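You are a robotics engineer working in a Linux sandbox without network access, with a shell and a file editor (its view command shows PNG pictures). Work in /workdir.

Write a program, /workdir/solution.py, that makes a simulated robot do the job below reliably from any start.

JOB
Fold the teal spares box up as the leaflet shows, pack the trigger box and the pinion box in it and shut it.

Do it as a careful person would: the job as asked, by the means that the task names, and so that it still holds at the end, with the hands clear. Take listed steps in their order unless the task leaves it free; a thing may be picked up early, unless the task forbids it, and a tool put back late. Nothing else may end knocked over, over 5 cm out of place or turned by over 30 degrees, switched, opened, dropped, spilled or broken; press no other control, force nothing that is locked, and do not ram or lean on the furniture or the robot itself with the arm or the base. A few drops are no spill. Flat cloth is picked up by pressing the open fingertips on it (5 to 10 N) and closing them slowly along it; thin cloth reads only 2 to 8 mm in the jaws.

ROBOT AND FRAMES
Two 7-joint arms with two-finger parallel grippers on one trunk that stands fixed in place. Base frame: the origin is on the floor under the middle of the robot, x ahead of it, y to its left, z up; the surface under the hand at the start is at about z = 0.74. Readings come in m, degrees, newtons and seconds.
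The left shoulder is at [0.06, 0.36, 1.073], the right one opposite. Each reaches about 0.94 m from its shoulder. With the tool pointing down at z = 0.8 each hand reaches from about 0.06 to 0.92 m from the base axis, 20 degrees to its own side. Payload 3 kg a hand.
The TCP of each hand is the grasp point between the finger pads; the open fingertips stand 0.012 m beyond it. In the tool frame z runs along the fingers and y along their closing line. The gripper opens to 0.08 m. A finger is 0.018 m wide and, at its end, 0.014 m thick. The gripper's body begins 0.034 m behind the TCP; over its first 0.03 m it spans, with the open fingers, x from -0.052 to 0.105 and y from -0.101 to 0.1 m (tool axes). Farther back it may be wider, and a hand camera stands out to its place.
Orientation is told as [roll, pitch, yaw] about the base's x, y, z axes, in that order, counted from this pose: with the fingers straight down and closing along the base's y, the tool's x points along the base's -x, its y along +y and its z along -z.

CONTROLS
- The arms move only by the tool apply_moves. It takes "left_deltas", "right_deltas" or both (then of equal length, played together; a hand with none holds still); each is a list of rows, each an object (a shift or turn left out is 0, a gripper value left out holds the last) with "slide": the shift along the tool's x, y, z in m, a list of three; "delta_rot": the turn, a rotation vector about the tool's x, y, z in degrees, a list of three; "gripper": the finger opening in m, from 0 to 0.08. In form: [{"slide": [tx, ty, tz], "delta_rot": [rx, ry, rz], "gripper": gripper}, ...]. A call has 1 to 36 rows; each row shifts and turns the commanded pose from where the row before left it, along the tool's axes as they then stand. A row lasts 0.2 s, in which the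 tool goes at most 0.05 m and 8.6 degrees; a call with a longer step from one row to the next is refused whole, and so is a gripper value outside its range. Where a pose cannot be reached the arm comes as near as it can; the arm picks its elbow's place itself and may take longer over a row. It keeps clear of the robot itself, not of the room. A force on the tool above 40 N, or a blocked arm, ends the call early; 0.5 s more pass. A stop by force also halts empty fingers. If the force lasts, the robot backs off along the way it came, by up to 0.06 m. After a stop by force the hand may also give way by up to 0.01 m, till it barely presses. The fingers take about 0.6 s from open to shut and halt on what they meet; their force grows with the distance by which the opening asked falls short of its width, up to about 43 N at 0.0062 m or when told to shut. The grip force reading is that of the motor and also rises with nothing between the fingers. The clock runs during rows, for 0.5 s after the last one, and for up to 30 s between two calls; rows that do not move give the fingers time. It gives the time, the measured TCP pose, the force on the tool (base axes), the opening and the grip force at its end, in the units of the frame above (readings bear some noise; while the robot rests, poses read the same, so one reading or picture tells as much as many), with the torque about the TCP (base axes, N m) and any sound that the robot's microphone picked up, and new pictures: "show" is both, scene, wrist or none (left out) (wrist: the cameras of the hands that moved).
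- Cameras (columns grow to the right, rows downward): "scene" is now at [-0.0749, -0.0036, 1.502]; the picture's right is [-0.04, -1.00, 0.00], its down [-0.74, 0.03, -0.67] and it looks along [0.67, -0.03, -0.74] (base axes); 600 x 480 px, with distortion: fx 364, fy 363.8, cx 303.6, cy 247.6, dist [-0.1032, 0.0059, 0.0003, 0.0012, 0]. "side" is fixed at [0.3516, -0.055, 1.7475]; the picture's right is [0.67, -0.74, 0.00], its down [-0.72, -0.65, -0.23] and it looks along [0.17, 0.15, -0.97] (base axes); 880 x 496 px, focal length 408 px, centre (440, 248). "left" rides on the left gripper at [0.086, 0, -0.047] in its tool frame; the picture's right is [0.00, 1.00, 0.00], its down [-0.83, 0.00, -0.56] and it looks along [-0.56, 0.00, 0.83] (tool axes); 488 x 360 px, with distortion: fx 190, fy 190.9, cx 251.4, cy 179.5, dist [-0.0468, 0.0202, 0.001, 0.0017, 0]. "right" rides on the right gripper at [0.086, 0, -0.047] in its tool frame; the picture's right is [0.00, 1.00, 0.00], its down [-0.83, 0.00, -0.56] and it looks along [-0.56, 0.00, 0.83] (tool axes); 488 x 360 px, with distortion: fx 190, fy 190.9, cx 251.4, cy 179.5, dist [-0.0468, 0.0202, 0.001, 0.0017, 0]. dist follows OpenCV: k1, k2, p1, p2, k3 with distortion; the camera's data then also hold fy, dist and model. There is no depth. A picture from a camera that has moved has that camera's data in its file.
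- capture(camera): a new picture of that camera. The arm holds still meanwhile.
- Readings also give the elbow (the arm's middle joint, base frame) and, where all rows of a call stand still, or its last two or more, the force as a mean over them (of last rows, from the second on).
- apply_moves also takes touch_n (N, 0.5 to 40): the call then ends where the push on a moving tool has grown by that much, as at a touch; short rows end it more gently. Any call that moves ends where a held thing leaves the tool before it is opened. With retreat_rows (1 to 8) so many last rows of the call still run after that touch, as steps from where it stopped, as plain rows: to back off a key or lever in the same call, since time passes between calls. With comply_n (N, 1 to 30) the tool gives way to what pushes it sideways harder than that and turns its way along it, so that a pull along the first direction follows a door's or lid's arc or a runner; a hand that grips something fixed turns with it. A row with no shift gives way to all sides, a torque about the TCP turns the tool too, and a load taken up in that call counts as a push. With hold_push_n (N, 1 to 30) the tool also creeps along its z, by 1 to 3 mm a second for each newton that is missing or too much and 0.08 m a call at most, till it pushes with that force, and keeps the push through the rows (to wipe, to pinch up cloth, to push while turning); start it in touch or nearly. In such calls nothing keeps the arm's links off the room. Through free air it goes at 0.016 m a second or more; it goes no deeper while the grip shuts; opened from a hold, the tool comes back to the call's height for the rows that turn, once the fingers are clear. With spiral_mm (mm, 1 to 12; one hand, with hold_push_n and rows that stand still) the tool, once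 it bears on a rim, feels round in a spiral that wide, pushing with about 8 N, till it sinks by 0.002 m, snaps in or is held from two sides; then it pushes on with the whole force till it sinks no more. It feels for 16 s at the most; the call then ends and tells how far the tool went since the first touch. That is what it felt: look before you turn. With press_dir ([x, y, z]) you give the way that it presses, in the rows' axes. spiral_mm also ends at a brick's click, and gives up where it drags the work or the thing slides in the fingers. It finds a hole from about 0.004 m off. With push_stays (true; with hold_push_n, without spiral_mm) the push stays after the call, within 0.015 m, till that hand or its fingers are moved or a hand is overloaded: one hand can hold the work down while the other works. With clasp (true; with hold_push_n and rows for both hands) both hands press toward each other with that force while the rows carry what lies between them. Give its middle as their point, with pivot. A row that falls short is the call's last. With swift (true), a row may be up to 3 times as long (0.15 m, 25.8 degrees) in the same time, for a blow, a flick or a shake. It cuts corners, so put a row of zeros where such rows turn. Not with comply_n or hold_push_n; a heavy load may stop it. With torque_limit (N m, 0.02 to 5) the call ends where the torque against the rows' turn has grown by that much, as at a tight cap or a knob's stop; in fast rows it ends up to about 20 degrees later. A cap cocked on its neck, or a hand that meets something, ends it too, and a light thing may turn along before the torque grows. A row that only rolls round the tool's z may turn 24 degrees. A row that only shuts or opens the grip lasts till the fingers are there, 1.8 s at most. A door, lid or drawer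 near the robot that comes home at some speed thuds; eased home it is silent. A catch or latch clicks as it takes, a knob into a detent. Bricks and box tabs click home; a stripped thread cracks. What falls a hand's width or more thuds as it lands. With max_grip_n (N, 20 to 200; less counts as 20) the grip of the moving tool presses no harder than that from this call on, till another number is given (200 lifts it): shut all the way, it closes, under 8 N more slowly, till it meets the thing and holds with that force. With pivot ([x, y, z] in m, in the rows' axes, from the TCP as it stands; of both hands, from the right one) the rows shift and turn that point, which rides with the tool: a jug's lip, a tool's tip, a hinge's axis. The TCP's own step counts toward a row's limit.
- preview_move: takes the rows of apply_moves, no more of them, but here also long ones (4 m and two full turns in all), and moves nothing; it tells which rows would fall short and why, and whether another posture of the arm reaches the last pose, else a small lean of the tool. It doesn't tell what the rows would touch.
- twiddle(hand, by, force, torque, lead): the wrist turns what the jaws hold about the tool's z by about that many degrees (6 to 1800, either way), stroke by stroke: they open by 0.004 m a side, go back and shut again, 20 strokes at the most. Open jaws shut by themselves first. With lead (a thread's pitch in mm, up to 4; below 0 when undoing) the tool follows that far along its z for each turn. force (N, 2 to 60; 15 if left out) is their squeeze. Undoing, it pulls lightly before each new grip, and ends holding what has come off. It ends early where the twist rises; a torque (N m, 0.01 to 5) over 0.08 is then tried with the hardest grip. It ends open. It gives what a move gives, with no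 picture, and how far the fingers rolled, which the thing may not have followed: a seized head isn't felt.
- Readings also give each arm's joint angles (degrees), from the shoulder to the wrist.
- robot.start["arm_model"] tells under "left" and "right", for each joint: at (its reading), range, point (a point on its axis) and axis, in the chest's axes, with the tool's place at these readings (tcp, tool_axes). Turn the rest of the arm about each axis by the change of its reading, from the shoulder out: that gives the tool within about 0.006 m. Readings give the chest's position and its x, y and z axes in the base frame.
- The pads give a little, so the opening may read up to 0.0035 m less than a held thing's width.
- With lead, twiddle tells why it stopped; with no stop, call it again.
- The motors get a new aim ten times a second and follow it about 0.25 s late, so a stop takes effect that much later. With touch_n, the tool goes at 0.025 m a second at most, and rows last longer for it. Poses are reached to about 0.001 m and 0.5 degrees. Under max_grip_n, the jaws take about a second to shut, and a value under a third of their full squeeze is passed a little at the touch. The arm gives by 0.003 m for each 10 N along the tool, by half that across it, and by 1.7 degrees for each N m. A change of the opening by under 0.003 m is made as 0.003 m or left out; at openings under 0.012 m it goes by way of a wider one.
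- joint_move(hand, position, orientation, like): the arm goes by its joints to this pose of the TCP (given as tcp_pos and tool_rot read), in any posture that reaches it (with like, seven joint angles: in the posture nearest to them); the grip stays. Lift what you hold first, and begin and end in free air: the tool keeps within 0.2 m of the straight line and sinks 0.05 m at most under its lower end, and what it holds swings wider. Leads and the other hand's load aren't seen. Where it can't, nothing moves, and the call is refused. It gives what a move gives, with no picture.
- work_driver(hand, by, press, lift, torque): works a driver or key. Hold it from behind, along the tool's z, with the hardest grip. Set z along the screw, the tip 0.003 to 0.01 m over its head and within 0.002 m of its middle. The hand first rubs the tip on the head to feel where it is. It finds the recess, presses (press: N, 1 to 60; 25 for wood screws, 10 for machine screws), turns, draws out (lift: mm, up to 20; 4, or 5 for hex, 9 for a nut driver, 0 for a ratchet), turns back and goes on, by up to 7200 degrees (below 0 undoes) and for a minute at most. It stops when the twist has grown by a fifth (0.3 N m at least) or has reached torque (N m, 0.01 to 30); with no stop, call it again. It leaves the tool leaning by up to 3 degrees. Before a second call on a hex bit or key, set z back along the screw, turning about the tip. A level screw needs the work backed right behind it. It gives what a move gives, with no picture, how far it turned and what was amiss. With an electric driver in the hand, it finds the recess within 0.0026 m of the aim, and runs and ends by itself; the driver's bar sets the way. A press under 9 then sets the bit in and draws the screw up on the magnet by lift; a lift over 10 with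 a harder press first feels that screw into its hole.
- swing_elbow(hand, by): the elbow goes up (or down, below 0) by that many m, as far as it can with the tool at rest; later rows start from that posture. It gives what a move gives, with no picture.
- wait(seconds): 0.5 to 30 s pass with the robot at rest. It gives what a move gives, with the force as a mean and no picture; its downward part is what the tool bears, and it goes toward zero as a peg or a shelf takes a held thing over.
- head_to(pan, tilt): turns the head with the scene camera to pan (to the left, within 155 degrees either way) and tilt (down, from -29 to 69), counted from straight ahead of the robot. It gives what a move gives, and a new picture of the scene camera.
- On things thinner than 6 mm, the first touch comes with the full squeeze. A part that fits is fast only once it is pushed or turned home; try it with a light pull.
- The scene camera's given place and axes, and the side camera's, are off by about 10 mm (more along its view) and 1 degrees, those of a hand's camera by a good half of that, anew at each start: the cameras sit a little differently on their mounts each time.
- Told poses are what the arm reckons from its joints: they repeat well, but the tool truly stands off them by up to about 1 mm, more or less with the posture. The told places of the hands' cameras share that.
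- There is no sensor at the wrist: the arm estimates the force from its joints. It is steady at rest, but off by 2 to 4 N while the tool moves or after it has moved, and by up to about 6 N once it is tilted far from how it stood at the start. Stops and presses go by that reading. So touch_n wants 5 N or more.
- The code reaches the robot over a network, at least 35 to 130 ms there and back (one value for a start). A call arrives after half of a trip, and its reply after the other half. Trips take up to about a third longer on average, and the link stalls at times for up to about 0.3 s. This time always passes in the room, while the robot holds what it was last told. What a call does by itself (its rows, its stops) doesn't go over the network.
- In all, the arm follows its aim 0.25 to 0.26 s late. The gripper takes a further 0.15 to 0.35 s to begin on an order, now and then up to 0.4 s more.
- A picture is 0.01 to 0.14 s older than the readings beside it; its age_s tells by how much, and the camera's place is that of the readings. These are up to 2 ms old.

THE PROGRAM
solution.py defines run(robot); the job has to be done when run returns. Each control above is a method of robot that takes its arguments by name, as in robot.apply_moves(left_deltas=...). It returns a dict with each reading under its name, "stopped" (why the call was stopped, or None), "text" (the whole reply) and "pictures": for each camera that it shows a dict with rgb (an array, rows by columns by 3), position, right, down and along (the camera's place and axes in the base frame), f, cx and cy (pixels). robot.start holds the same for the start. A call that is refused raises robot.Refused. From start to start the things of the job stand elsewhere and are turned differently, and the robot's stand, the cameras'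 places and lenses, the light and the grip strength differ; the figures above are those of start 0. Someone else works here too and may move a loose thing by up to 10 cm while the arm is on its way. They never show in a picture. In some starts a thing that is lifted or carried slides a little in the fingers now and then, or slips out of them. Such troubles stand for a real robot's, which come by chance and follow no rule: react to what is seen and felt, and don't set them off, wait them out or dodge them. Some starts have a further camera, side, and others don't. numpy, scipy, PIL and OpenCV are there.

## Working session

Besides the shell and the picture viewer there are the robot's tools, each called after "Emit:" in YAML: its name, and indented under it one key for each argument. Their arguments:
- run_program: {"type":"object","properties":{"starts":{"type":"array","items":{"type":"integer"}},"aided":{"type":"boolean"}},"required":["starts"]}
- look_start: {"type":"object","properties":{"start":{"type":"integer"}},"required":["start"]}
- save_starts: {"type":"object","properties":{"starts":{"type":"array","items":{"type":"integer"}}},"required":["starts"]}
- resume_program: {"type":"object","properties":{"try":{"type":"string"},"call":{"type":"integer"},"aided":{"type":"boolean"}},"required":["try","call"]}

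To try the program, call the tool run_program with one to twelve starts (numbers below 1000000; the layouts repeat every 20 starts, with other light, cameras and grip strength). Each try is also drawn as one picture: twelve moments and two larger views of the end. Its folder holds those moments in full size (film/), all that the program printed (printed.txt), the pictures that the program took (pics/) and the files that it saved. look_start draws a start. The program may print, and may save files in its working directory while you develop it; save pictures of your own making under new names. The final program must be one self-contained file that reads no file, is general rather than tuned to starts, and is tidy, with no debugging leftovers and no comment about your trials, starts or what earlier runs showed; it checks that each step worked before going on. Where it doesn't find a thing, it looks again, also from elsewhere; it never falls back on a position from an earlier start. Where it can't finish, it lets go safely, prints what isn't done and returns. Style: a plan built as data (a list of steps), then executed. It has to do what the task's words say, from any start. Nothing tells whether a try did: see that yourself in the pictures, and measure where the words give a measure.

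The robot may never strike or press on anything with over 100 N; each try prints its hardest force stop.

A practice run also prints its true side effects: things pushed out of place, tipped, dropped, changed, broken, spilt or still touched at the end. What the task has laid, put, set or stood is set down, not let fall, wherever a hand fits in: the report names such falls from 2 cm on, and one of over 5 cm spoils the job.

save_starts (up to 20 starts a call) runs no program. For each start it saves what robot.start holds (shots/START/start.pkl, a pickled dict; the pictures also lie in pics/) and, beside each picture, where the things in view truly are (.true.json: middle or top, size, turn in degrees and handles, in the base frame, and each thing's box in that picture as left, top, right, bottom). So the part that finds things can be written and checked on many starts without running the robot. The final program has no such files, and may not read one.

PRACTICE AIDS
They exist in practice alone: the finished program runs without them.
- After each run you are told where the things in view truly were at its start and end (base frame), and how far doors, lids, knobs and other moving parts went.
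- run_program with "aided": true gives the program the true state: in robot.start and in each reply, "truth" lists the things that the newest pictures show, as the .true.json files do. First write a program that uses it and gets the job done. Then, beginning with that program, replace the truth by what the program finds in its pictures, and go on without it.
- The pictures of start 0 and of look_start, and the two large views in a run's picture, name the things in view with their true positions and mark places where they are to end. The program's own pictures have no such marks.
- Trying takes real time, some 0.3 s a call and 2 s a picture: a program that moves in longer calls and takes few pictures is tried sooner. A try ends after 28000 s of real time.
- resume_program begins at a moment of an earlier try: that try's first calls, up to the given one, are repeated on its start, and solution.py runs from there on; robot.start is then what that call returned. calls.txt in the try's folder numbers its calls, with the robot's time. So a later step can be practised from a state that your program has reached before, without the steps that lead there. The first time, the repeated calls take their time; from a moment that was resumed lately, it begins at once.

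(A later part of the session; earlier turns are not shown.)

```bash
cd /workdir; ls; wc -l src/*.py; cat dev/mk.py
```

```text
dev
geom.py
pics
runs
shots
solution.py
src
start0
truthsum.py
viz.py
   52 src/a_head.py
  175 src/b_arms.py
  109 src/c_model.py
  318 src/d_eyes.py
  499 src/e_job.py
   74 src/f_plan.py
 1227 total
#!/usr/bin/env python3
# mk.py [final] [truth] [stop=NAME] [resume=TRY:STEP]
import sys,glob,json
A=dict((a.split('=')+[1])[:2] for a in sys.argv[1:])
src=''.join(open(f).read() for f in sorted(glob.glob('/workdir/src/[a-z]_*.py')))
if 'final' not in A:
    R=None
    if 'resume' in A:
        t,i=A['resume'].split(':'); t=glob.glob(f'/workdir/runs/{t}*')[0]
        R=[r for r in map(json.loads,open(t+'/data.jsonl')) if r['kind']=='step' and r['i']==int(i)][0]; print('resume',t,'call',R['n'])
    src+=f"\nTRUTH={'truth' in A}; STOP={A.get('stop')!r}; RESUME={R!r}\n"+open('/workdir/dev/shim.py').read()
compile(src,'s','exec'); open('/workdir/solution.py','w').write(src)
```

```bash
cd /workdir; cat src/a_head.py src/b_arms.py src/c_model.py
```

```text
"""Fold the teal spares box as its leaflet shows, pack the two part boxes in it and shut it.

Lengths are in mm and angles in degrees. The hands are steered by their fingertips in the box frame: its
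origin is on the bench under the middle of the box's base, y runs toward the lid (the robot's left), x runs
away from the robot and z is up. Card springs back, so every crease is bent too far and held for a while.
"""
from collections import namedtuple

import cv2
import numpy as np
from scipy.optimize import least_squares, minimize
from scipy.spatial.transform import Rotation

X, Y, Z = np.eye(3)
LEFT, RIGHT = HANDS = ('left', 'right')


class Trouble(Exception):
    """Something did not go as planned."""


def vec(*values):
    return np.array(values, float)


def sin(angle):
    return np.sin(np.radians(angle))


def cos(angle):
    return np.cos(np.radians(angle))


def turn(axis, angle=1.0):
    return Rotation.from_rotvec(np.asarray(axis, float) * angle, degrees=True).as_matrix()


def wrap(angle, period=360):
    return (angle + period / 2) % period - period / 2


def placed(points, spot):
    """Points of a thing that stands at spot = (x, y, yaw), in the frame that the spot is given in."""
    return np.asarray(points, float) @ turn(Z, spot[2]).T + vec(spot[0], spot[1], 0)


def relative(spot, frame):
    """A spot (x, y, yaw) as seen from another one."""
    x, y, _ = turn(Z, -frame[2]) @ vec(spot[0] - frame[0], spot[1] - frame[1], 0)
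    return vec(x, y, wrap(spot[2] - frame[2]))


# ---------------------------------------------------------------- moving the hands

TIP = 12          # how far the fingertips stand beyond the TCP
HALF_FINGER = 9   # half the width of a finger
THICK_FINGER = 14
FINGERS_DOWN = np.diag([-1.0, 1.0, -1.0])

Pose = namedtuple('Pose', 'at rot gap', defaults=(None, None, None))
STILL = Pose()


def tool(camera, lean=0, toward=None):
    """Fingers down with the hand camera on the given side; the wrist leans to that side, or to another."""
    upright = np.stack([camera, np.cross(-Z, camera), -Z], axis=1)
    return turn(np.cross(Z, camera if toward is None else toward), lean) @ upright


def arm_chain(model, joints):
    """TCP, tool axes and joint places of an arm, in the chest's frame (m)."""
    rot, shift, places = np.eye(3), np.zeros(3), []
    for axis, point, change in zip(model['axis'], model['point'], np.asarray(joints) - model['at']):
        places.append(rot @ point + shift)
        joint = turn(axis, change)
        shift, rot = shift + rot @ (point - joint @ point), rot @ joint
    return rot @ model['tcp'] + shift, rot @ np.transpose(model['tool_axes']), places


def elbow_swing(places):
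    """How far the elbow is swung outward from straight above the line from shoulder to wrist."""
    line = (places[4] - places[0]) / np.linalg.norm(places[4] - places[0])
    out, up = np.cross(Z, line) * np.sign(places[0][1]), Z - line * line[2]
    elbow = places[3] - places[0]
    return np.degrees(np.arctan2(elbow @ out, elbow @ up))


def posture(model, tcp, rot, swing):
    """Joint angles for a pose with the elbow swung out, which lets the two wrists work close together."""
    def misfit(joints):
        at, axes, places = arm_chain(model, joints)
        twist = Rotation.from_matrix(axes @ rot.T).as_rotvec(degrees=True)
        return np.r_[(at - tcp) * 1000, twist * 3, (elbow_swing(places) - swing) * 0.3]

    low, high = np.array(model['range'], float).T
    low[1] = 0
    fits = [least_squares(misfit, [-20, 55, 65, 115, -65, 55, roll], bounds=(low + 4, high - 4), max_nfev=40)
            for roll in (-130, 40)]
    return min(fits, key=lambda fit: fit.cost + 1e-5 * abs(fit.x[6] + 45)).x


class Arms:
    """Turns fingertip poses in a frame on the bench into the robot's calls."""

    def __init__(self, robot):
        self.robot, self.state = robot, robot.start
        self.bench = 740.0
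        self.clicks = 0
        self.frame = vec(0, 0, 0)
        self.aim = {hand: self.measured(hand) for hand in HANDS}

    def to_base(self, at, rot):
        return placed(at, self.frame) + Z * self.bench, turn(Z, self.frame[2]) @ rot

    def from_base(self, at, rot):
        back = turn(Z, -self.frame[2])
        return Pose(back @ (at - vec(self.frame[0], self.frame[1], self.bench)), back @ rot)

    def shift_frame(self, by):
        self.frame = vec(*placed(by, self.frame)[:2], self.frame[2])

    def measured(self, hand):
        rot = Rotation.from_euler('xyz', self.state[hand + '_tool_rot'], degrees=True).as_matrix() @ FINGERS_DOWN
        return vec(*self.state[hand + '_tcp_pos']) * 1000 + rot[:, 2] * TIP, rot

    def pose(self, hand):
        return self.from_base(*self.measured(hand))

    def gap(self, hand):
        return self.state[hand + '_opening'] * 1000

    def force(self, hand):
        return turn(Z, -self.frame[2]) @ self.state[hand + '_wrist_force']

    def take_as_aim(self, hand):
        self.aim[hand] = self.measured(hand)

    def rows(self, hand, poses, step):
        """Rows that lead through the poses, each with the aim that it leaves behind."""
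        at, rot = self.from_base(*self.aim[hand])[:2]
        rows = []
        for pose in poses:
            goal = at if pose.at is None else vec(*pose.at)
            twist = Rotation.from_matrix(rot.T @ (rot if pose.rot is None else pose.rot)).as_rotvec(degrees=True)
            angle = np.linalg.norm(twist)
            count = int(np.ceil(max((np.linalg.norm(goal - at) + TIP * np.radians(angle)) / step, angle / 8, 1)))
            shift = (goal - at) / count
            for _ in range(count):
                new_rot = rot @ turn(twist / count)
                slide = rot.T @ (shift - TIP * (new_rot[:, 2] - rot[:, 2])) / 1000
                row = {'slide': slide.tolist(), 'delta_rot': (twist / count).tolist()}
                if pose.gap is not None:
                    row['gripper'] = float(np.clip(pose.gap, 0, 80)) / 1000
                at, rot = at + shift, new_rot
                rows.append((row, self.to_base(at, rot)))
        return rows

    def play(self, paths, step=45, **options):
        """Moves the hands along their paths together. Returns 'touch' or 'slip' where one ended the move."""
        rows = {hand: self.rows(hand, poses, step) for hand, poses in paths.items()}
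        length = max(map(len, rows.values()))
        for hand_rows in rows.values():
            hand_rows += [({'slide': [0, 0, 0]}, hand_rows[-1][1])] * (length - len(hand_rows))
        for first in range(0, length, 36):
            part = {hand: hand_rows[first:first + 36] for hand, hand_rows in rows.items()}
            deltas = {hand + '_deltas': [row for row, _ in part[hand]] for hand in part}
            self.state = self.robot.apply_moves(**deltas, **options)
            self.clicks += self.state['text'].count('click')
            stop = self.state['stopped']
            short = any(words in self.state['text'] for words in ('out of reach', 'would meet'))
            for hand in part:
                self.aim[hand] = part[hand][-1][1]
                astray = np.linalg.norm(self.aim[hand][0] - self.measured(hand)[0]) > 2.5
                if stop or short or 'hold_push_n' in options or astray and np.linalg.norm(self.force(hand)) < 6:
                    self.take_as_aim(hand)
            if stop and 'changed by as much' in stop:
                return 'touch'
            if stop and 'left the tool' in stop:
                return 'slip'
            if stop or short:
                raise Trouble(stop or 'an arm fell short of its pose')
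        return None

    def go(self, hand, *poses, **options):
        return self.play({hand: poses}, **options)

    def travel(self, hand, at, rot, swing=50):
        """Goes through free air by the joints, so that the elbow ends where it is wanted."""
        at, rot = self.to_base(at, rot)
        tcp = (at - rot[:, 2] * TIP) / 1000
        like = posture(self.robot.start['arm_model'][hand], tcp - self.state['chest position'], rot, swing)
        angles = Rotation.from_matrix(rot @ FINGERS_DOWN).as_euler('xyz', degrees=True)
        self.state = self.robot.joint_move(hand=hand, position=tcp.tolist(), orientation=angles.tolist(),
                                           like=like.tolist())
        self.aim[hand] = at, rot
        if self.state['stopped']:
            self.take_as_aim(hand)
            raise Trouble(self.state['stopped'])

    def wait(self, seconds):
        self.state = self.robot.wait(seconds=seconds)

    def touch(self, hand, *points, force=6, step=2):
        """Feels its way through the points; returns where it met something."""
        if self.go(hand, *map(Pose, points), touch_n=force, step=step) != 'touch':
            raise Trouble('a hand met nothing where it should have')
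        return self.pose(hand).at

    def push(self, hand, force, way=-Z, rows=3, **options):
        along = self.pose(hand).rot.T @ way / np.linalg.norm(way)
        self.go(hand, *[STILL] * rows, hold_push_n=force, press_dir=along.tolist(), **options)

    def hold(self, hand, at, force, way=-Z):
        """Presses the card down at a point and keeps it so."""
        self.go(hand, Pose(at + Z * 10))
        self.touch(hand, at - Z * 8)
        self.push(hand, force, way, push_stays=True)

    def rise(self, hand, height=110):
        """Goes straight up. A hand that was pressing ends too low, so it measures and goes on."""
        for _ in range(2):
            self.take_as_aim(hand)
            x, y, z = self.pose(hand).at
            if z < height - 2:
                self.go(hand, Pose((x, y, height)))


# ---------------------------------------------------------------- the things of the job

CARD = 3.0
WALL_HEIGHT = 48.0

Panel = namedtuple('Panel', 'parent hinge out length outline')


def panel(parent, out, hinge, outline):
    """A panel whose crease lies `hinge` along `out`; its outline is given as (depth, across) on the flat blank."""
    across = Y if out[0] else X
    points = np.array([out * (hinge + depth) + across * side + Z * CARD / 2 for depth, side in outline])
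    if np.cross(points, np.roll(points, -1, axis=0))[:, 2].sum() < 0:
        points = points[::-1]
    return Panel(parent, out * hinge, out, max(depth for depth, _ in outline), points)


def mirrored(half):
    return half + [(depth, -side) for depth, side in half[::-1]]


def blank():
    panels = {
        'base': panel(None, Y, -81.5, mirrored([(0, 91.5), (163, 91.5)])),
        'front wall': panel('base', -Y, 81.5, mirrored([(0, 93), (45, 93)])),
        'wall top': panel('front wall', -Y, 126.5, mirrored([(0, 87), (6.5, 87)])),
        'inner wall': panel('wall top', -Y, 133, mirrored([(0, 87), (43, 87)])),
        'back wall': panel('base', Y, 81.5, mirrored([(0, 91.5), (45.5, 91.5)])),
        'lid': panel('back wall', Y, 127, mirrored([(0, 87), (153, 87)])),
        'flap': panel('lid', Y, 280, mirrored([(0, 82), (36, 71)])),
    }
    for name, sign in (('far', 1), ('near', -1)):
        side = f'{name} side'
        panels[side] = panel('base', X * sign, 91.5, mirrored([(0, 78), (45.5, 78)]))
        panels[f'{name} front ear'] = panel(side, -Y, 78, [(depth, sign * x) for depth, x in (
            (0, 94.5), (58, 94.5), (58, 126), (38, 135.5), (0, 135.5))])
        panels[f'{name} back ear'] = panel(side, Y, 78, [(depth, sign * x) for depth, x in (
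            (0, 94.5), (52, 94.5), (52, 126), (33, 135.5), (0, 135.5))])
        panels[f'{name} wing'] = panel('lid', X * sign, 87, [
            (0, 133), (9, 135), (20, 145), (30, 160), (37, 173), (37, 262), (0, 275)])
    return panels


PANELS = blank()
ITEMS = {'trigger box': (75, 45, 28), 'pinion box': (50, 40, 32)}
Item = namedtuple('Item', 'spot size')


def on_chain(angles, reach, proud=0.0):
    """A point `reach` along the back wall, the lid or the flap (by how many angles are given), outside it."""
    at, slope = vec(0, 81.5, CARD / 2), 0
    for angle, length in zip(angles, [45.5, 153][:len(angles) - 1] + [reach]):
        slope += angle
        at = at + length * vec(0, cos(slope), sin(slope))
    return at + (CARD / 2 + proud) * vec(0, sin(slope), -cos(slope))


def cuboid(size):
    return np.array([(x, y, z) for x in (-0.5, 0.5) for y in (-0.5, 0.5) for z in (0, 1)]) * size


def panel_frames(spot, angles):
    """For each panel, the rotation and shift that take it from the flat blank to its place on the bench."""
    frames = {None: (turn(Z, spot[2]), vec(spot[0], spot[1], 0))}
    for name, part in PANELS.items():
        rot, shift = frames[part.parent]
        fold, hinge = turn(np.cross(part.out, Z), angles[name]), part.hinge + Z * CARD / 2
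        frames[name] = rot @ fold, shift + rot @ (hinge - fold @ hinge)
    return frames


def within(points, outline):
    """Which points lie inside a convex outline that runs anticlockwise."""
    along = np.roll(outline, -1, axis=0) - outline
    offset = points[:, None] - outline
    return (along[:, 0] * offset[..., 1] - along[:, 1] * offset[..., 0] >= 0).all(axis=1)


def edge_samples(part, spacing=7):
    """Points on a panel's outline, their outward normals, and which of them are cut edge and not crease."""
    points, normals = [], []
    for a, b in zip(part.outline, np.roll(part.outline, -1, axis=0)):
        length = np.linalg.norm(b - a)
        for share in np.linspace(3.5 / length, 1 - 3.5 / length, int(length // spacing)):
            points.append(a + share * (b - a))
            normals.append(np.cross(b - a, Z) / length)
    points, normals = np.array(points), np.array(normals)
    joined = [within(points + 0.5 * normals, other.outline) for other in PANELS.values()]
    return points, normals, ~np.any(joined, axis=0)


EDGES = {name: edge_samples(part) for name, part in PANELS.items()}


def carried_by(names):
    """The panels that move when these creases do."""
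    moved = list(names)
    for name, part in PANELS.items():
        if part.parent in moved and name not in moved:
            moved.append(name)
    return moved


def in_the_way(item, place):
    """Whether an item lies where the blank and the fingers round it need the bench."""
    corners = placed(cuboid(item.size), relative(item.spot, place))
    return bool(np.any((np.abs(corners[:, 0]) < 185) & (corners[:, 1] > -220) & (corners[:, 1] < 350)))
```

```bash
cd /workdir; cat src/d_eyes.py src/f_plan.py
```

```text
# ---------------------------------------------------------------- seeing

TEAL = 0.2    # least (green - red) / (green + red) of the card
CELL = 4      # of the top view
GRID = np.stack(np.meshgrid(np.arange(100, 1050, CELL), np.arange(-650, 850, CELL), [0], indexing='ij'), -1)[:, :, 0]
MOUNT_SPREAD = {'scene': (12, 12, 20, 1, 1, 1), LEFT: (6, 6, 9, 0.7, 0.7, 0.7), RIGHT: (6, 6, 9, 0.7, 0.7, 0.7)}

BENCH_FACE = 4    # cells of the top view that the bench's front face takes up
HANDIEST = vec(510, 80, 8)

Edges = namedtuple('Edges', 'panel flat pixel normal outer')


def sample(image, pixels):
    pixels = np.asarray(pixels, np.float32)
    return cv2.remap(image, pixels[..., 0], pixels[..., 1], cv2.INTER_LINEAR)


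def tealness(rgb):
    return (rgb[..., 1] - rgb[..., 0]) / (rgb[..., 1] + rgb[..., 0] + 12)


def disc(radius):
    return cv2.getStructuringElement(cv2.MORPH_ELLIPSE, (2 * radius + 1, 2 * radius + 1))


class View:
    """A picture with its camera. Points are in the base frame, in mm, with z counted from the bench."""

    def __init__(self, camera, picture, bench, mounts):
        self.camera, self.mounts = camera, mounts
        self.rgb = np.asarray(picture['rgb'], np.float32)
        self.teal = cv2.GaussianBlur(tealness(self.rgb), (0, 0), 0.6)
        self.told_at = vec(*picture['position']) * 1000 - Z * bench
        self.told_axes = np.array([picture['right'], picture['down'], picture['along']], float).T
        self.focal = vec(picture['f'], picture.get('fy', picture['f']))
        self.centre = vec(picture['cx'], picture['cy'])
        self.distortion = picture.get('dist', (0, 0, 0, 0, 0))

    @property
    def at(self):
        return self.told_at + self.told_axes @ self.mounts[self.camera][:3]

    @property
    def axes(self):
        return self.told_axes @ turn(self.mounts[self.camera][3:])

    def project(self, points):
        seen = (points - self.at) @ self.axes
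        x, y = np.moveaxis(np.clip(seen[..., :2] / np.maximum(seen[..., 2:], 1), -1.7, 1.7), -1, 0)
        k1, k2, p1, p2, k3 = self.distortion
        square = x * x + y * y
        gain = 1 + square * (k1 + square * (k2 + square * k3))
        bent = [x * gain + 2 * p1 * x * y + p2 * (square + 2 * x * x),
                y * gain + 2 * p2 * x * y + p1 * (square + 2 * y * y)]
        return np.stack(bent, axis=-1) * self.focal + self.centre

    def point_at_height(self, pixel, z):
        ray = cv2.undistortPoints(((pixel - self.centre) / self.focal)[None, None], np.eye(3), vec(*self.distortion))
        ray = self.axes @ vec(*ray[0, 0], 1)
        return self.at + ray * (z - self.at[2]) / min(ray[2], -1e-3)

    def patches(self, kind):
        """The pixels of the bench or of an item, by their colour against the wood's nearby, which undoes any cast."""
        red, green, blue = np.moveaxis(np.log(cv2.GaussianBlur(self.rgb, (0, 0), 0.7) + 3), -1, 0)
        colour = np.stack([red - green, blue - green, green], axis=-1)
        brown = (red - green > 0.1) & (green - blue > 0.2) & (green > 3.7)
        if brown.sum() < 200:
            return np.zeros(brown.shape, np.uint8)
        colour -= np.median(colour[brown], axis=0)
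        lit = colour[..., 2] > -0.95
        weight = (lit & (np.linalg.norm(colour[..., :2], axis=-1) < 0.2)).astype(np.float32)[..., None]
        colour -= cv2.blur(colour * weight, (61, 61)) / (cv2.blur(weight, (61, 61))[..., None] + 0.03)
        redder, bluer, lighter = np.moveaxis(colour, -1, 0)
        odd = np.hypot(redder, bluer) > 0.14
        if kind == 'trigger box':
            return cv2.morphologyEx((redder > 0.25).astype(np.uint8), cv2.MORPH_CLOSE, disc(2))
        grey = (redder > -0.65) & (odd & (redder < 0) & (bluer > 0.05) | (lighter < -0.85) & (redder < 0.15))
        return cv2.morphologyEx((lit & ~odd if kind == 'wood' else grey).astype(np.uint8), cv2.MORPH_OPEN, disc(2))

    def shadow(self, points):
        """Where points lie in the top view, as (column, row)."""
        on_bench = self.at + (points - self.at) * (self.at[2] / (self.at[2] - points[:, 2:]))
        return (on_bench - GRID[0, 0])[:, 1::-1] / CELL

    def hidden(self, points, owners, frames):
        """Which points have another panel between them and the camera, and which have one on their ray at all."""
        behind, covered = np.zeros((2, len(points)), bool)
        eye = self.at
        for index, (name, part) in enumerate(PANELS.items()):
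            rot, shift = frames[name]
            start, rays = (eye - shift) @ rot, (points - eye) @ rot
            share = (CARD / 2 - start[2]) / (rays[:, 2] + 1e-9)
            hit = within(start + rays * share[:, None], part.outline) & (share > 0) & (owners != index)
            behind |= hit & (share < 1)
            covered |= hit
        return behind, covered

    def edges(self, frames, names=PANELS):
        """The edges of the panels' visible faces that should show against the bench or by their brown flutes."""
        parts = []
        for name in names:
            (rot, shift), (points, normals, cut) = frames[name], EDGES[name]
            flat = points + Z * CARD / 2 * np.sign((self.at - shift) @ rot[:, 2] - CARD / 2)
            parts.append((np.full(len(flat), list(PANELS).index(name)), flat, flat @ rot.T + shift, normals @ rot.T,
                          np.cross(Z, normals) @ rot.T, cut))
        owners, flat, points, out, along, cut = map(np.concatenate, zip(*parts))
        pixel = self.project(points)
        normal = (self.project(points + along) - pixel)[:, ::-1] * (1, -1)
        normal /= np.linalg.norm(normal, axis=1, keepdims=True) + 1e-9
        normal *= np.sign(((self.project(points + out) - pixel) * normal).sum(axis=1, keepdims=True))
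        behind, _ = self.hidden(points, owners, frames)
        _, covered = self.hidden(points + 5 * out, owners, frames)
        flutes = cut & (((self.at - points) * out).sum(axis=1) > 0.3 * np.linalg.norm(self.at - points, axis=1))
        framed = ((pixel > 6) & (pixel < vec(*self.teal.shape[::-1]) - 7)).all(axis=1)
        keep = framed & ~behind & (flutes | ~covered)
        return Edges(owners[keep], flat[keep], pixel[keep], normal[keep], ~covered[keep])

    def steps(self, edges, reach):
        """How sharply the teal ends at each of several offsets across each edge point."""
        offsets = np.arange(-reach - 1, reach + 1.1, 0.5)
        pixels = edges.pixel[:, None] + offsets[:, None] * edges.normal[:, None]
        along = edges.normal[:, None, ::-1] * (1.5, -1.5)
        lines = [sample(self.teal, pixels + along * side) for side in (-1, 0, 1)]
        drop = np.min([line[:, :-4] - line[:, 4:] for line in lines], axis=0)
        return offsets[2:-2], drop * (lines[1][:, :-4] > TEAL * 0.6)

    def support(self, edges, reach):
        """For each edge point, from 0 to 1, how well the picture shows an edge there."""
        if not len(edges.pixel):
            return np.zeros(0)
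        return np.clip((self.steps(edges, reach)[1].max(axis=1) - 0.03) / 0.1, 0, 1)

    def match(self, edges, reach):
        """The edge points that the picture shows within reach (pixels), moved to where it shows them."""
        if not len(edges.pixel):
            return edges
        offsets, drop = self.steps(edges, reach + 0.5)
        best = 1 + np.argmax((drop * (1 - 0.5 * (offsets / reach) ** 2))[:, 1:-1], axis=1)
        before, peak, after = (drop[np.arange(len(best)), best + k] for k in (-1, 0, 1))
        offset = offsets[best] + 0.25 * np.clip((after - before) / np.maximum(2 * peak - before - after, 1e-6), -2, 2)
        moved = edges._replace(pixel=edges.pixel + offset[:, None] * edges.normal)
        return Edges(*(field[peak > 0.08] for field in moved))


class Eyes:
    """Keeps track of the box and its creases by fitting their edges to the pictures, and finds the items."""

    def __init__(self, robot):
        self.robot = robot
        self.bench = 740.0
        self.mounts = {camera: np.zeros(6) for camera in MOUNT_SPREAD}
        self.box = None
        self.angles = dict.fromkeys(PANELS, 0.0)

    def view(self, camera):
        return View(camera, self.robot.capture(camera=camera)['pictures'][camera], self.bench, self.mounts)

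    def agreement(self, views):
        """The share of the box's outline that the pictures confirm, in the better half of them."""
        frames = panel_frames(self.box, self.angles)
        shares = []
        for view in views:
            edges = view.edges(frames)
            shares.append(view.support(edges, 1)[edges.outer].sum() / max(edges.outer.sum(), 40))
        return np.median(shares)

    def fit(self, views, reaches, creases=(), cameras=()):
        """Adjusts the box's spot, and these creases and cameras' mounts, till the edges lie on the pictures'."""
        expected = np.r_[self.box, [self.angles[name] for name in creases], np.zeros(6 * len(cameras))]
        spread = np.r_[200, 200, 40, [6] * len(creases), [s for camera in cameras for s in MOUNT_SPREAD[camera]]]
        values = np.r_[expected[:3 + len(creases)], [v for camera in cameras for v in self.mounts[camera]]]

        def apply(values):
            self.box = values[:3].copy()
            self.angles.update(zip(creases, values[3:]))
            self.mounts.update(zip(cameras, values[3 + len(creases):].reshape(-1, 6).copy()))
            return panel_frames(self.box, self.angles)

        def misses(values):
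            frames = apply(values)
            rots, shifts = (np.array([frames[name][k] for name in PANELS]) for k in (0, 1))
            return np.concatenate([
                ((view.project(np.einsum('nij,nj->ni', rots[e.panel], e.flat) + shifts[e.panel]) - e.pixel)
                 * e.normal).sum(axis=1) for view, e in zip(views, found)])

        for reach in reaches:
            frames = apply(values)
            found = [view.match(view.edges(frames), reach) for view in views]
            for tolerance in (reach, reach / 2, reach / 4):
                miss = misses(values)
                slopes = np.transpose([(misses(values + nudge) - miss) / 0.01 for nudge in np.eye(len(values)) * 0.01])
                weighted = slopes.T / (1 + (miss / max(tolerance, 0.5)) ** 2)
                values = values - np.linalg.solve(weighted @ slopes + np.diag(spread ** -2.0),
                                                  weighted @ miss + (values - expected) / spread ** 2)
        apply(values)

    def search_box(self):
        """Finds the box anywhere on the bench by its teal outline in the head's picture."""
        view = self.view('scene')
        teal = np.pad(np.sign(sample(view.teal, view.project(GRID)) - TEAL), 100, constant_values=-1)
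        guess = vec(500, 100, 0) if self.box is None else self.box
        middle = view.shadow(vec(guess[0], guess[1], 0)[None])[0] - 100
        best = (0, None)
        for yaw in guess[2] + (np.arange(-180, 180, 3) if self.box is None else np.arange(-42, 43, 3)):
            frames = panel_frames((guess[0], guess[1], yaw), self.angles)
            shape = np.zeros((201, 201), np.float32)
            for name, part in PANELS.items():
                corners = view.shadow(part.outline @ frames[name][0].T + frames[name][1]) - middle
                cv2.fillConvexPoly(shape, np.round(corners).astype(np.int32), 1)
            _, score, _, (column, row) = cv2.minMaxLoc(cv2.matchTemplate(teal, shape / shape.sum(), cv2.TM_CCORR))
            if score > best[0]:
                best = score, vec(*GRID[row, column, :2], yaw)
        if best[0] < 0.4:
            return False
        self.box = best[1]
        self.fit([view], (8, 5, 3, 2))
        return True

    def calibrate(self, views):
        for camera in self.mounts:
            box, own = self.box, [view for view in views if view.camera == camera]
            self.fit(own, (20, 12, 8, 5, 3), cameras=[camera])
            self.box = box
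        self.fit(views, (20, 6, 3, 2, 2), cameras=list(self.mounts))
        return min(self.agreement([view]) for view in views) > 0.45

    def scan(self, views, creases):
        """Tries each of these creases over its whole range and keeps the angle that the pictures support best."""
        def support(name, angle):
            frames = panel_frames(self.box, {**self.angles, name: angle})
            return sum((view.support(view.edges(frames, carried_by([name])), 2) - 0.25).sum() for view in views)

        for name in creases:
            self.angles[name] = max([self.angles[name], *range(-30, 125, 4)], key=lambda angle: support(name, angle))

    def follow_box(self, creases=()):
        """Measures where the box stands and how far these creases are bent; tells whether the result fits."""
        views = [self.view(camera) for camera in self.mounts]
        self.fit(views, (12, 8, 5, 3))
        self.scan(views, creases)
        bent = [name for name in PANELS if self.angles[name] > 1 and name not in ('wall top', 'inner wall')]
        self.fit(views, (5, 3, 2, 2), sorted({*creases, *bent}))
        return self.agreement(views) > 0.5

    def find_item(self, name, camera='scene'):
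        """Fits the item's shape, lying on any of its faces, to the patches of its colour."""
        view = self.view(camera)
        mask = view.patches(name)
        length, width, height = ITEMS[name]
        best = (0.72, None)
        for contour in cv2.findContours(mask, cv2.RETR_EXTERNAL, cv2.CHAIN_APPROX_NONE)[0]:
            patch = (contour + np.array([[0.5, 0], [-0.5, 0], [0, 0.5], [0, -0.5]])).reshape(-1, 2)
            hull = cv2.convexHull(patch.astype(np.float32))
            area, start = cv2.contourArea(hull), view.point_at_height(patch.mean(axis=0), height / 2)

            def overlap(spot, size):
                shape = cv2.convexHull(view.project(placed(cuboid(size), spot)).astype(np.float32))
                common = cv2.intersectConvexConvex(hull, shape)[0]
                return common / (area + cv2.contourArea(shape) - common)

            solid = cv2.contourArea(contour) > 0.5 * area
            within_reach = 200 < start[0] < 900 and abs(start[1]) < 550
            if not solid or not within_reach or overlap((start[0], start[1], 0), ITEMS[name]) < 0.3:
                continue
            for size, doubt in (((length, width, height), 0), ((length, height, width), 0.05),
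                                ((width, height, length), 0.05)):
                for yaw in (0, 45, 90, 135):
                    first = vec(start[0], start[1], yaw)
                    fit = minimize(lambda spot: -overlap(spot, size), first, method='Nelder-Mead', options={
                        'initial_simplex': [first, *(first + np.diag([5, 5, 15]))], 'xatol': 0.2, 'fatol': 1e-3})
                    if -fit.fun - doubt > best[0]:
                        best = -fit.fun - doubt, Item(fit.x, size)
        return best[1]

    def clearance(self, ignored):
        """For each cell of the top view, how far the bench is bare round it, but for the box and these items."""
        items = [self.find_item(name) for name in ignored]
        view = self.view('scene')
        wood = sample(view.patches('wood'), view.project(GRID))
        outlines = cv2.findContours(wood, cv2.RETR_EXTERNAL, cv2.CHAIN_APPROX_SIMPLE)[0]
        outline = np.concatenate([outline for outline in outlines if cv2.contourArea(outline) > 1000])
        bench = cv2.fillConvexPoly(np.zeros_like(wood), cv2.convexHull(outline), 1)
        bench[BENCH_FACE:] &= bench[:-BENCH_FACE].copy()
        frames = panel_frames(self.box, self.angles)
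        loose = np.zeros_like(wood)
        for corners in ([part.outline @ frames[name][0].T + frames[name][1] for name, part in PANELS.items()]
                        + [placed(cuboid(item.size), item.spot) for item in items if item]):
            cv2.fillConvexPoly(loose, cv2.convexHull(np.round(view.shadow(corners)).astype(np.int32)), 1)
        bare = bench & cv2.morphologyEx(wood | cv2.dilate(loose, disc(4)), cv2.MORPH_CLOSE, disc(2))
        return CELL * (cv2.distanceTransform(bare, cv2.DIST_L2, 5) - cv2.distanceTransform(1 - bare, cv2.DIST_L2, 5))

    def choose_work_place(self):
        """The spot nearest to the handiest one where the blank and the fingers round it have bare bench."""
        clearance = self.clearance(ITEMS).astype(np.float32)
        rim = ([(-168, y, 0) for y in range(-130, 241, 20)] + [(188, y, 0) for y in range(-140, 281, 20)]
               + [(x, y, 0) for x in range(-120, 121, 20) for y in (-205, 345)])
        places = np.array([(x, y) for x in range(400, 640, 4) for y in range(20, 160, 10)], float)
        best = (np.inf, None)
        for yaw in range(-20, 26):
            points = placed(rim, (0, 0, yaw))[:, :2] + places[:, None]
            lack = np.maximum(6 - sample(clearance, (points - GRID[0, 0, :2])[..., ::-1] / CELL), 0)
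            cost = (lack ** 2).mean(axis=1) + (((places - HANDIEST[:2]) / (40, 25)) ** 2).sum(axis=1)
            cost += ((yaw - HANDIEST[2]) / 10) ** 2
            if cost.min() < best[0]:
                best = cost.min(), vec(*places[cost.argmin()], yaw)
        return best[1]

    def choose_parking(self, name, item, work_place):
        """A spot near the item that is out of the blank's way and leaves room for the fingers."""
        clearance = self.clearance([name])
        spots = GRID.reshape(-1, 3)
        ahead = np.max([((spots - vec(x, y, 0)) @ turn(Z, yaw))[:, 1] for x, y, yaw in (work_place, self.box)], axis=0)
        cost = (np.linalg.norm(spots[:, :2] - item.spot[:2], axis=1) + 10 * np.maximum(65 - clearance.ravel(), 0)
                + 10 * np.maximum(ahead + 275, 0) + 10 * np.maximum(np.abs(spots[:, 0] - 550) - 170, 0))
        return vec(*spots[cost.argmin(), :2], work_place[2])


# ---------------------------------------------------------------- the plan

# A step is done when its creases stand within their ranges and its check, given the same arguments, holds.
Step = namedtuple('Step', 'name act args view creases check', defaults=((), None, {}, None))

# Where the left and the right hand look from after a step, as (y, z).
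AT_TRAY = (200, 170), (-130, 170)
AT_LID = (330, 170), (0, 170)
LID_UP = (330, 270), (-130, 170)
INTO_TRAY = (330, 270), (-40, 170)

WALL_FOLDED = (83, 100)
EAR_FOLDED = (72, 100)

PLAN = [
    Step('find the blank', Job.survey),
    Step('feel the height of the bench', Job.feel_bench),
    Step('calibrate the cameras', Job.calibrate),
    Step('make room', Job.make_room, (), AT_TRAY, check=Job.room_made),
    Step('fold the far side', Job.fold_far, ('far side', 0, 80, 158), AT_TRAY, {'far side': WALL_FOLDED}),
    Step('fold the near side', Job.fold_near, ('near side', -15, 80, 158, (35, 25, 4), 80, 62), AT_TRAY,
         {'near side': WALL_FOLDED}),
    Step('fold the front ears', Job.fold_ears, ('front', 40, 62), AT_TRAY,
         {'far front ear': EAR_FOLDED, 'near front ear': EAR_FOLDED}),
    Step('fold the back ears', Job.fold_ears, ('back', 36, -55), AT_TRAY,
         {'far back ear': EAR_FOLDED, 'near back ear': EAR_FOLDED}),
    Step('raise the front wall', Job.raise_front_wall, (), AT_TRAY, {'front wall': (35, 90)}),
    Step('roll the inner wall over', Job.roll_inner_wall, (), AT_TRAY, {'front wall': (80, 100)}),
    Step('seat its tabs', Job.seat_tabs, (), AT_TRAY, {'front wall': (85, 95)}),
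    Step('raise the back wall', Job.raise_back_wall, (), LID_UP, {'back wall': (30, 90), 'lid': (20, 70)}),
    Step('lay the lid back', Job.lay_lid_back, (), AT_LID, {'back wall': (-5, 8), 'lid': (-5, 14)}),
    Step('fold the far wing', Job.fold_far, ('far wing', 218, 40, 162), AT_LID, {'far wing': WALL_FOLDED}),
    Step('fold the near wing', Job.fold_near, ('near wing', 192, 20, 162, (40, 230, 6), 60, 70), AT_LID,
         {'near wing': WALL_FOLDED}),
    Step('fold the flap', Job.fold_flap, (116,), AT_LID, {'flap': (50, 78)}),
    Step('stand the lid up', Job.stand_lid_up, (), LID_UP, {'back wall': (30, 70), 'lid': (10, 60)}),
    Step('pack the trigger box', Job.pack, ('trigger box', (33, 20)), INTO_TRAY, check=Job.packed),
    Step('pack the pinion box', Job.pack, ('pinion box', (-33, -30)), INTO_TRAY, check=Job.packed),
    Step('shut the lid', Job.shut, (), LID_UP, {'back wall': (80, 95), 'lid': (80, 100)}),
    Step('press the lid level', Job.press_lid, (), LID_UP, {'back wall': (83, 95), 'lid': (85, 97)}),
]


def carry_out(job, step, attempts=3):
    for _ in range(attempts):
        failure = None
        try:
            step.act(job, *step.args)
        except (Trouble, job.robot.Refused) as trouble:
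            failure = trouble
            print(f'{step.name}: {trouble}')
            job.let_go()
        if step.view:
            job.inspect(*step.view, list(step.creases))
            folded = all(low <= job.angles[name] <= high for name, (low, high) in step.creases.items())
            if folded and (step.check is None or step.check(job, *step.args)):
                return
        elif failure is None:
            return
    raise Trouble(failure or 'the result does not look right')


def run(robot):
    job = Job(robot)
    for index, step in enumerate(PLAN):
        try:
            carry_out(job, step)
        except (Trouble, robot.Refused) as trouble:
            print(f'Could not {step.name}: {trouble}')
            print('Not done:', ', '.join(left.name for left in PLAN[index:]))
            job.let_go()
            return
    job.stand_aside()
    print('The spares box is folded, packed and shut.')
```

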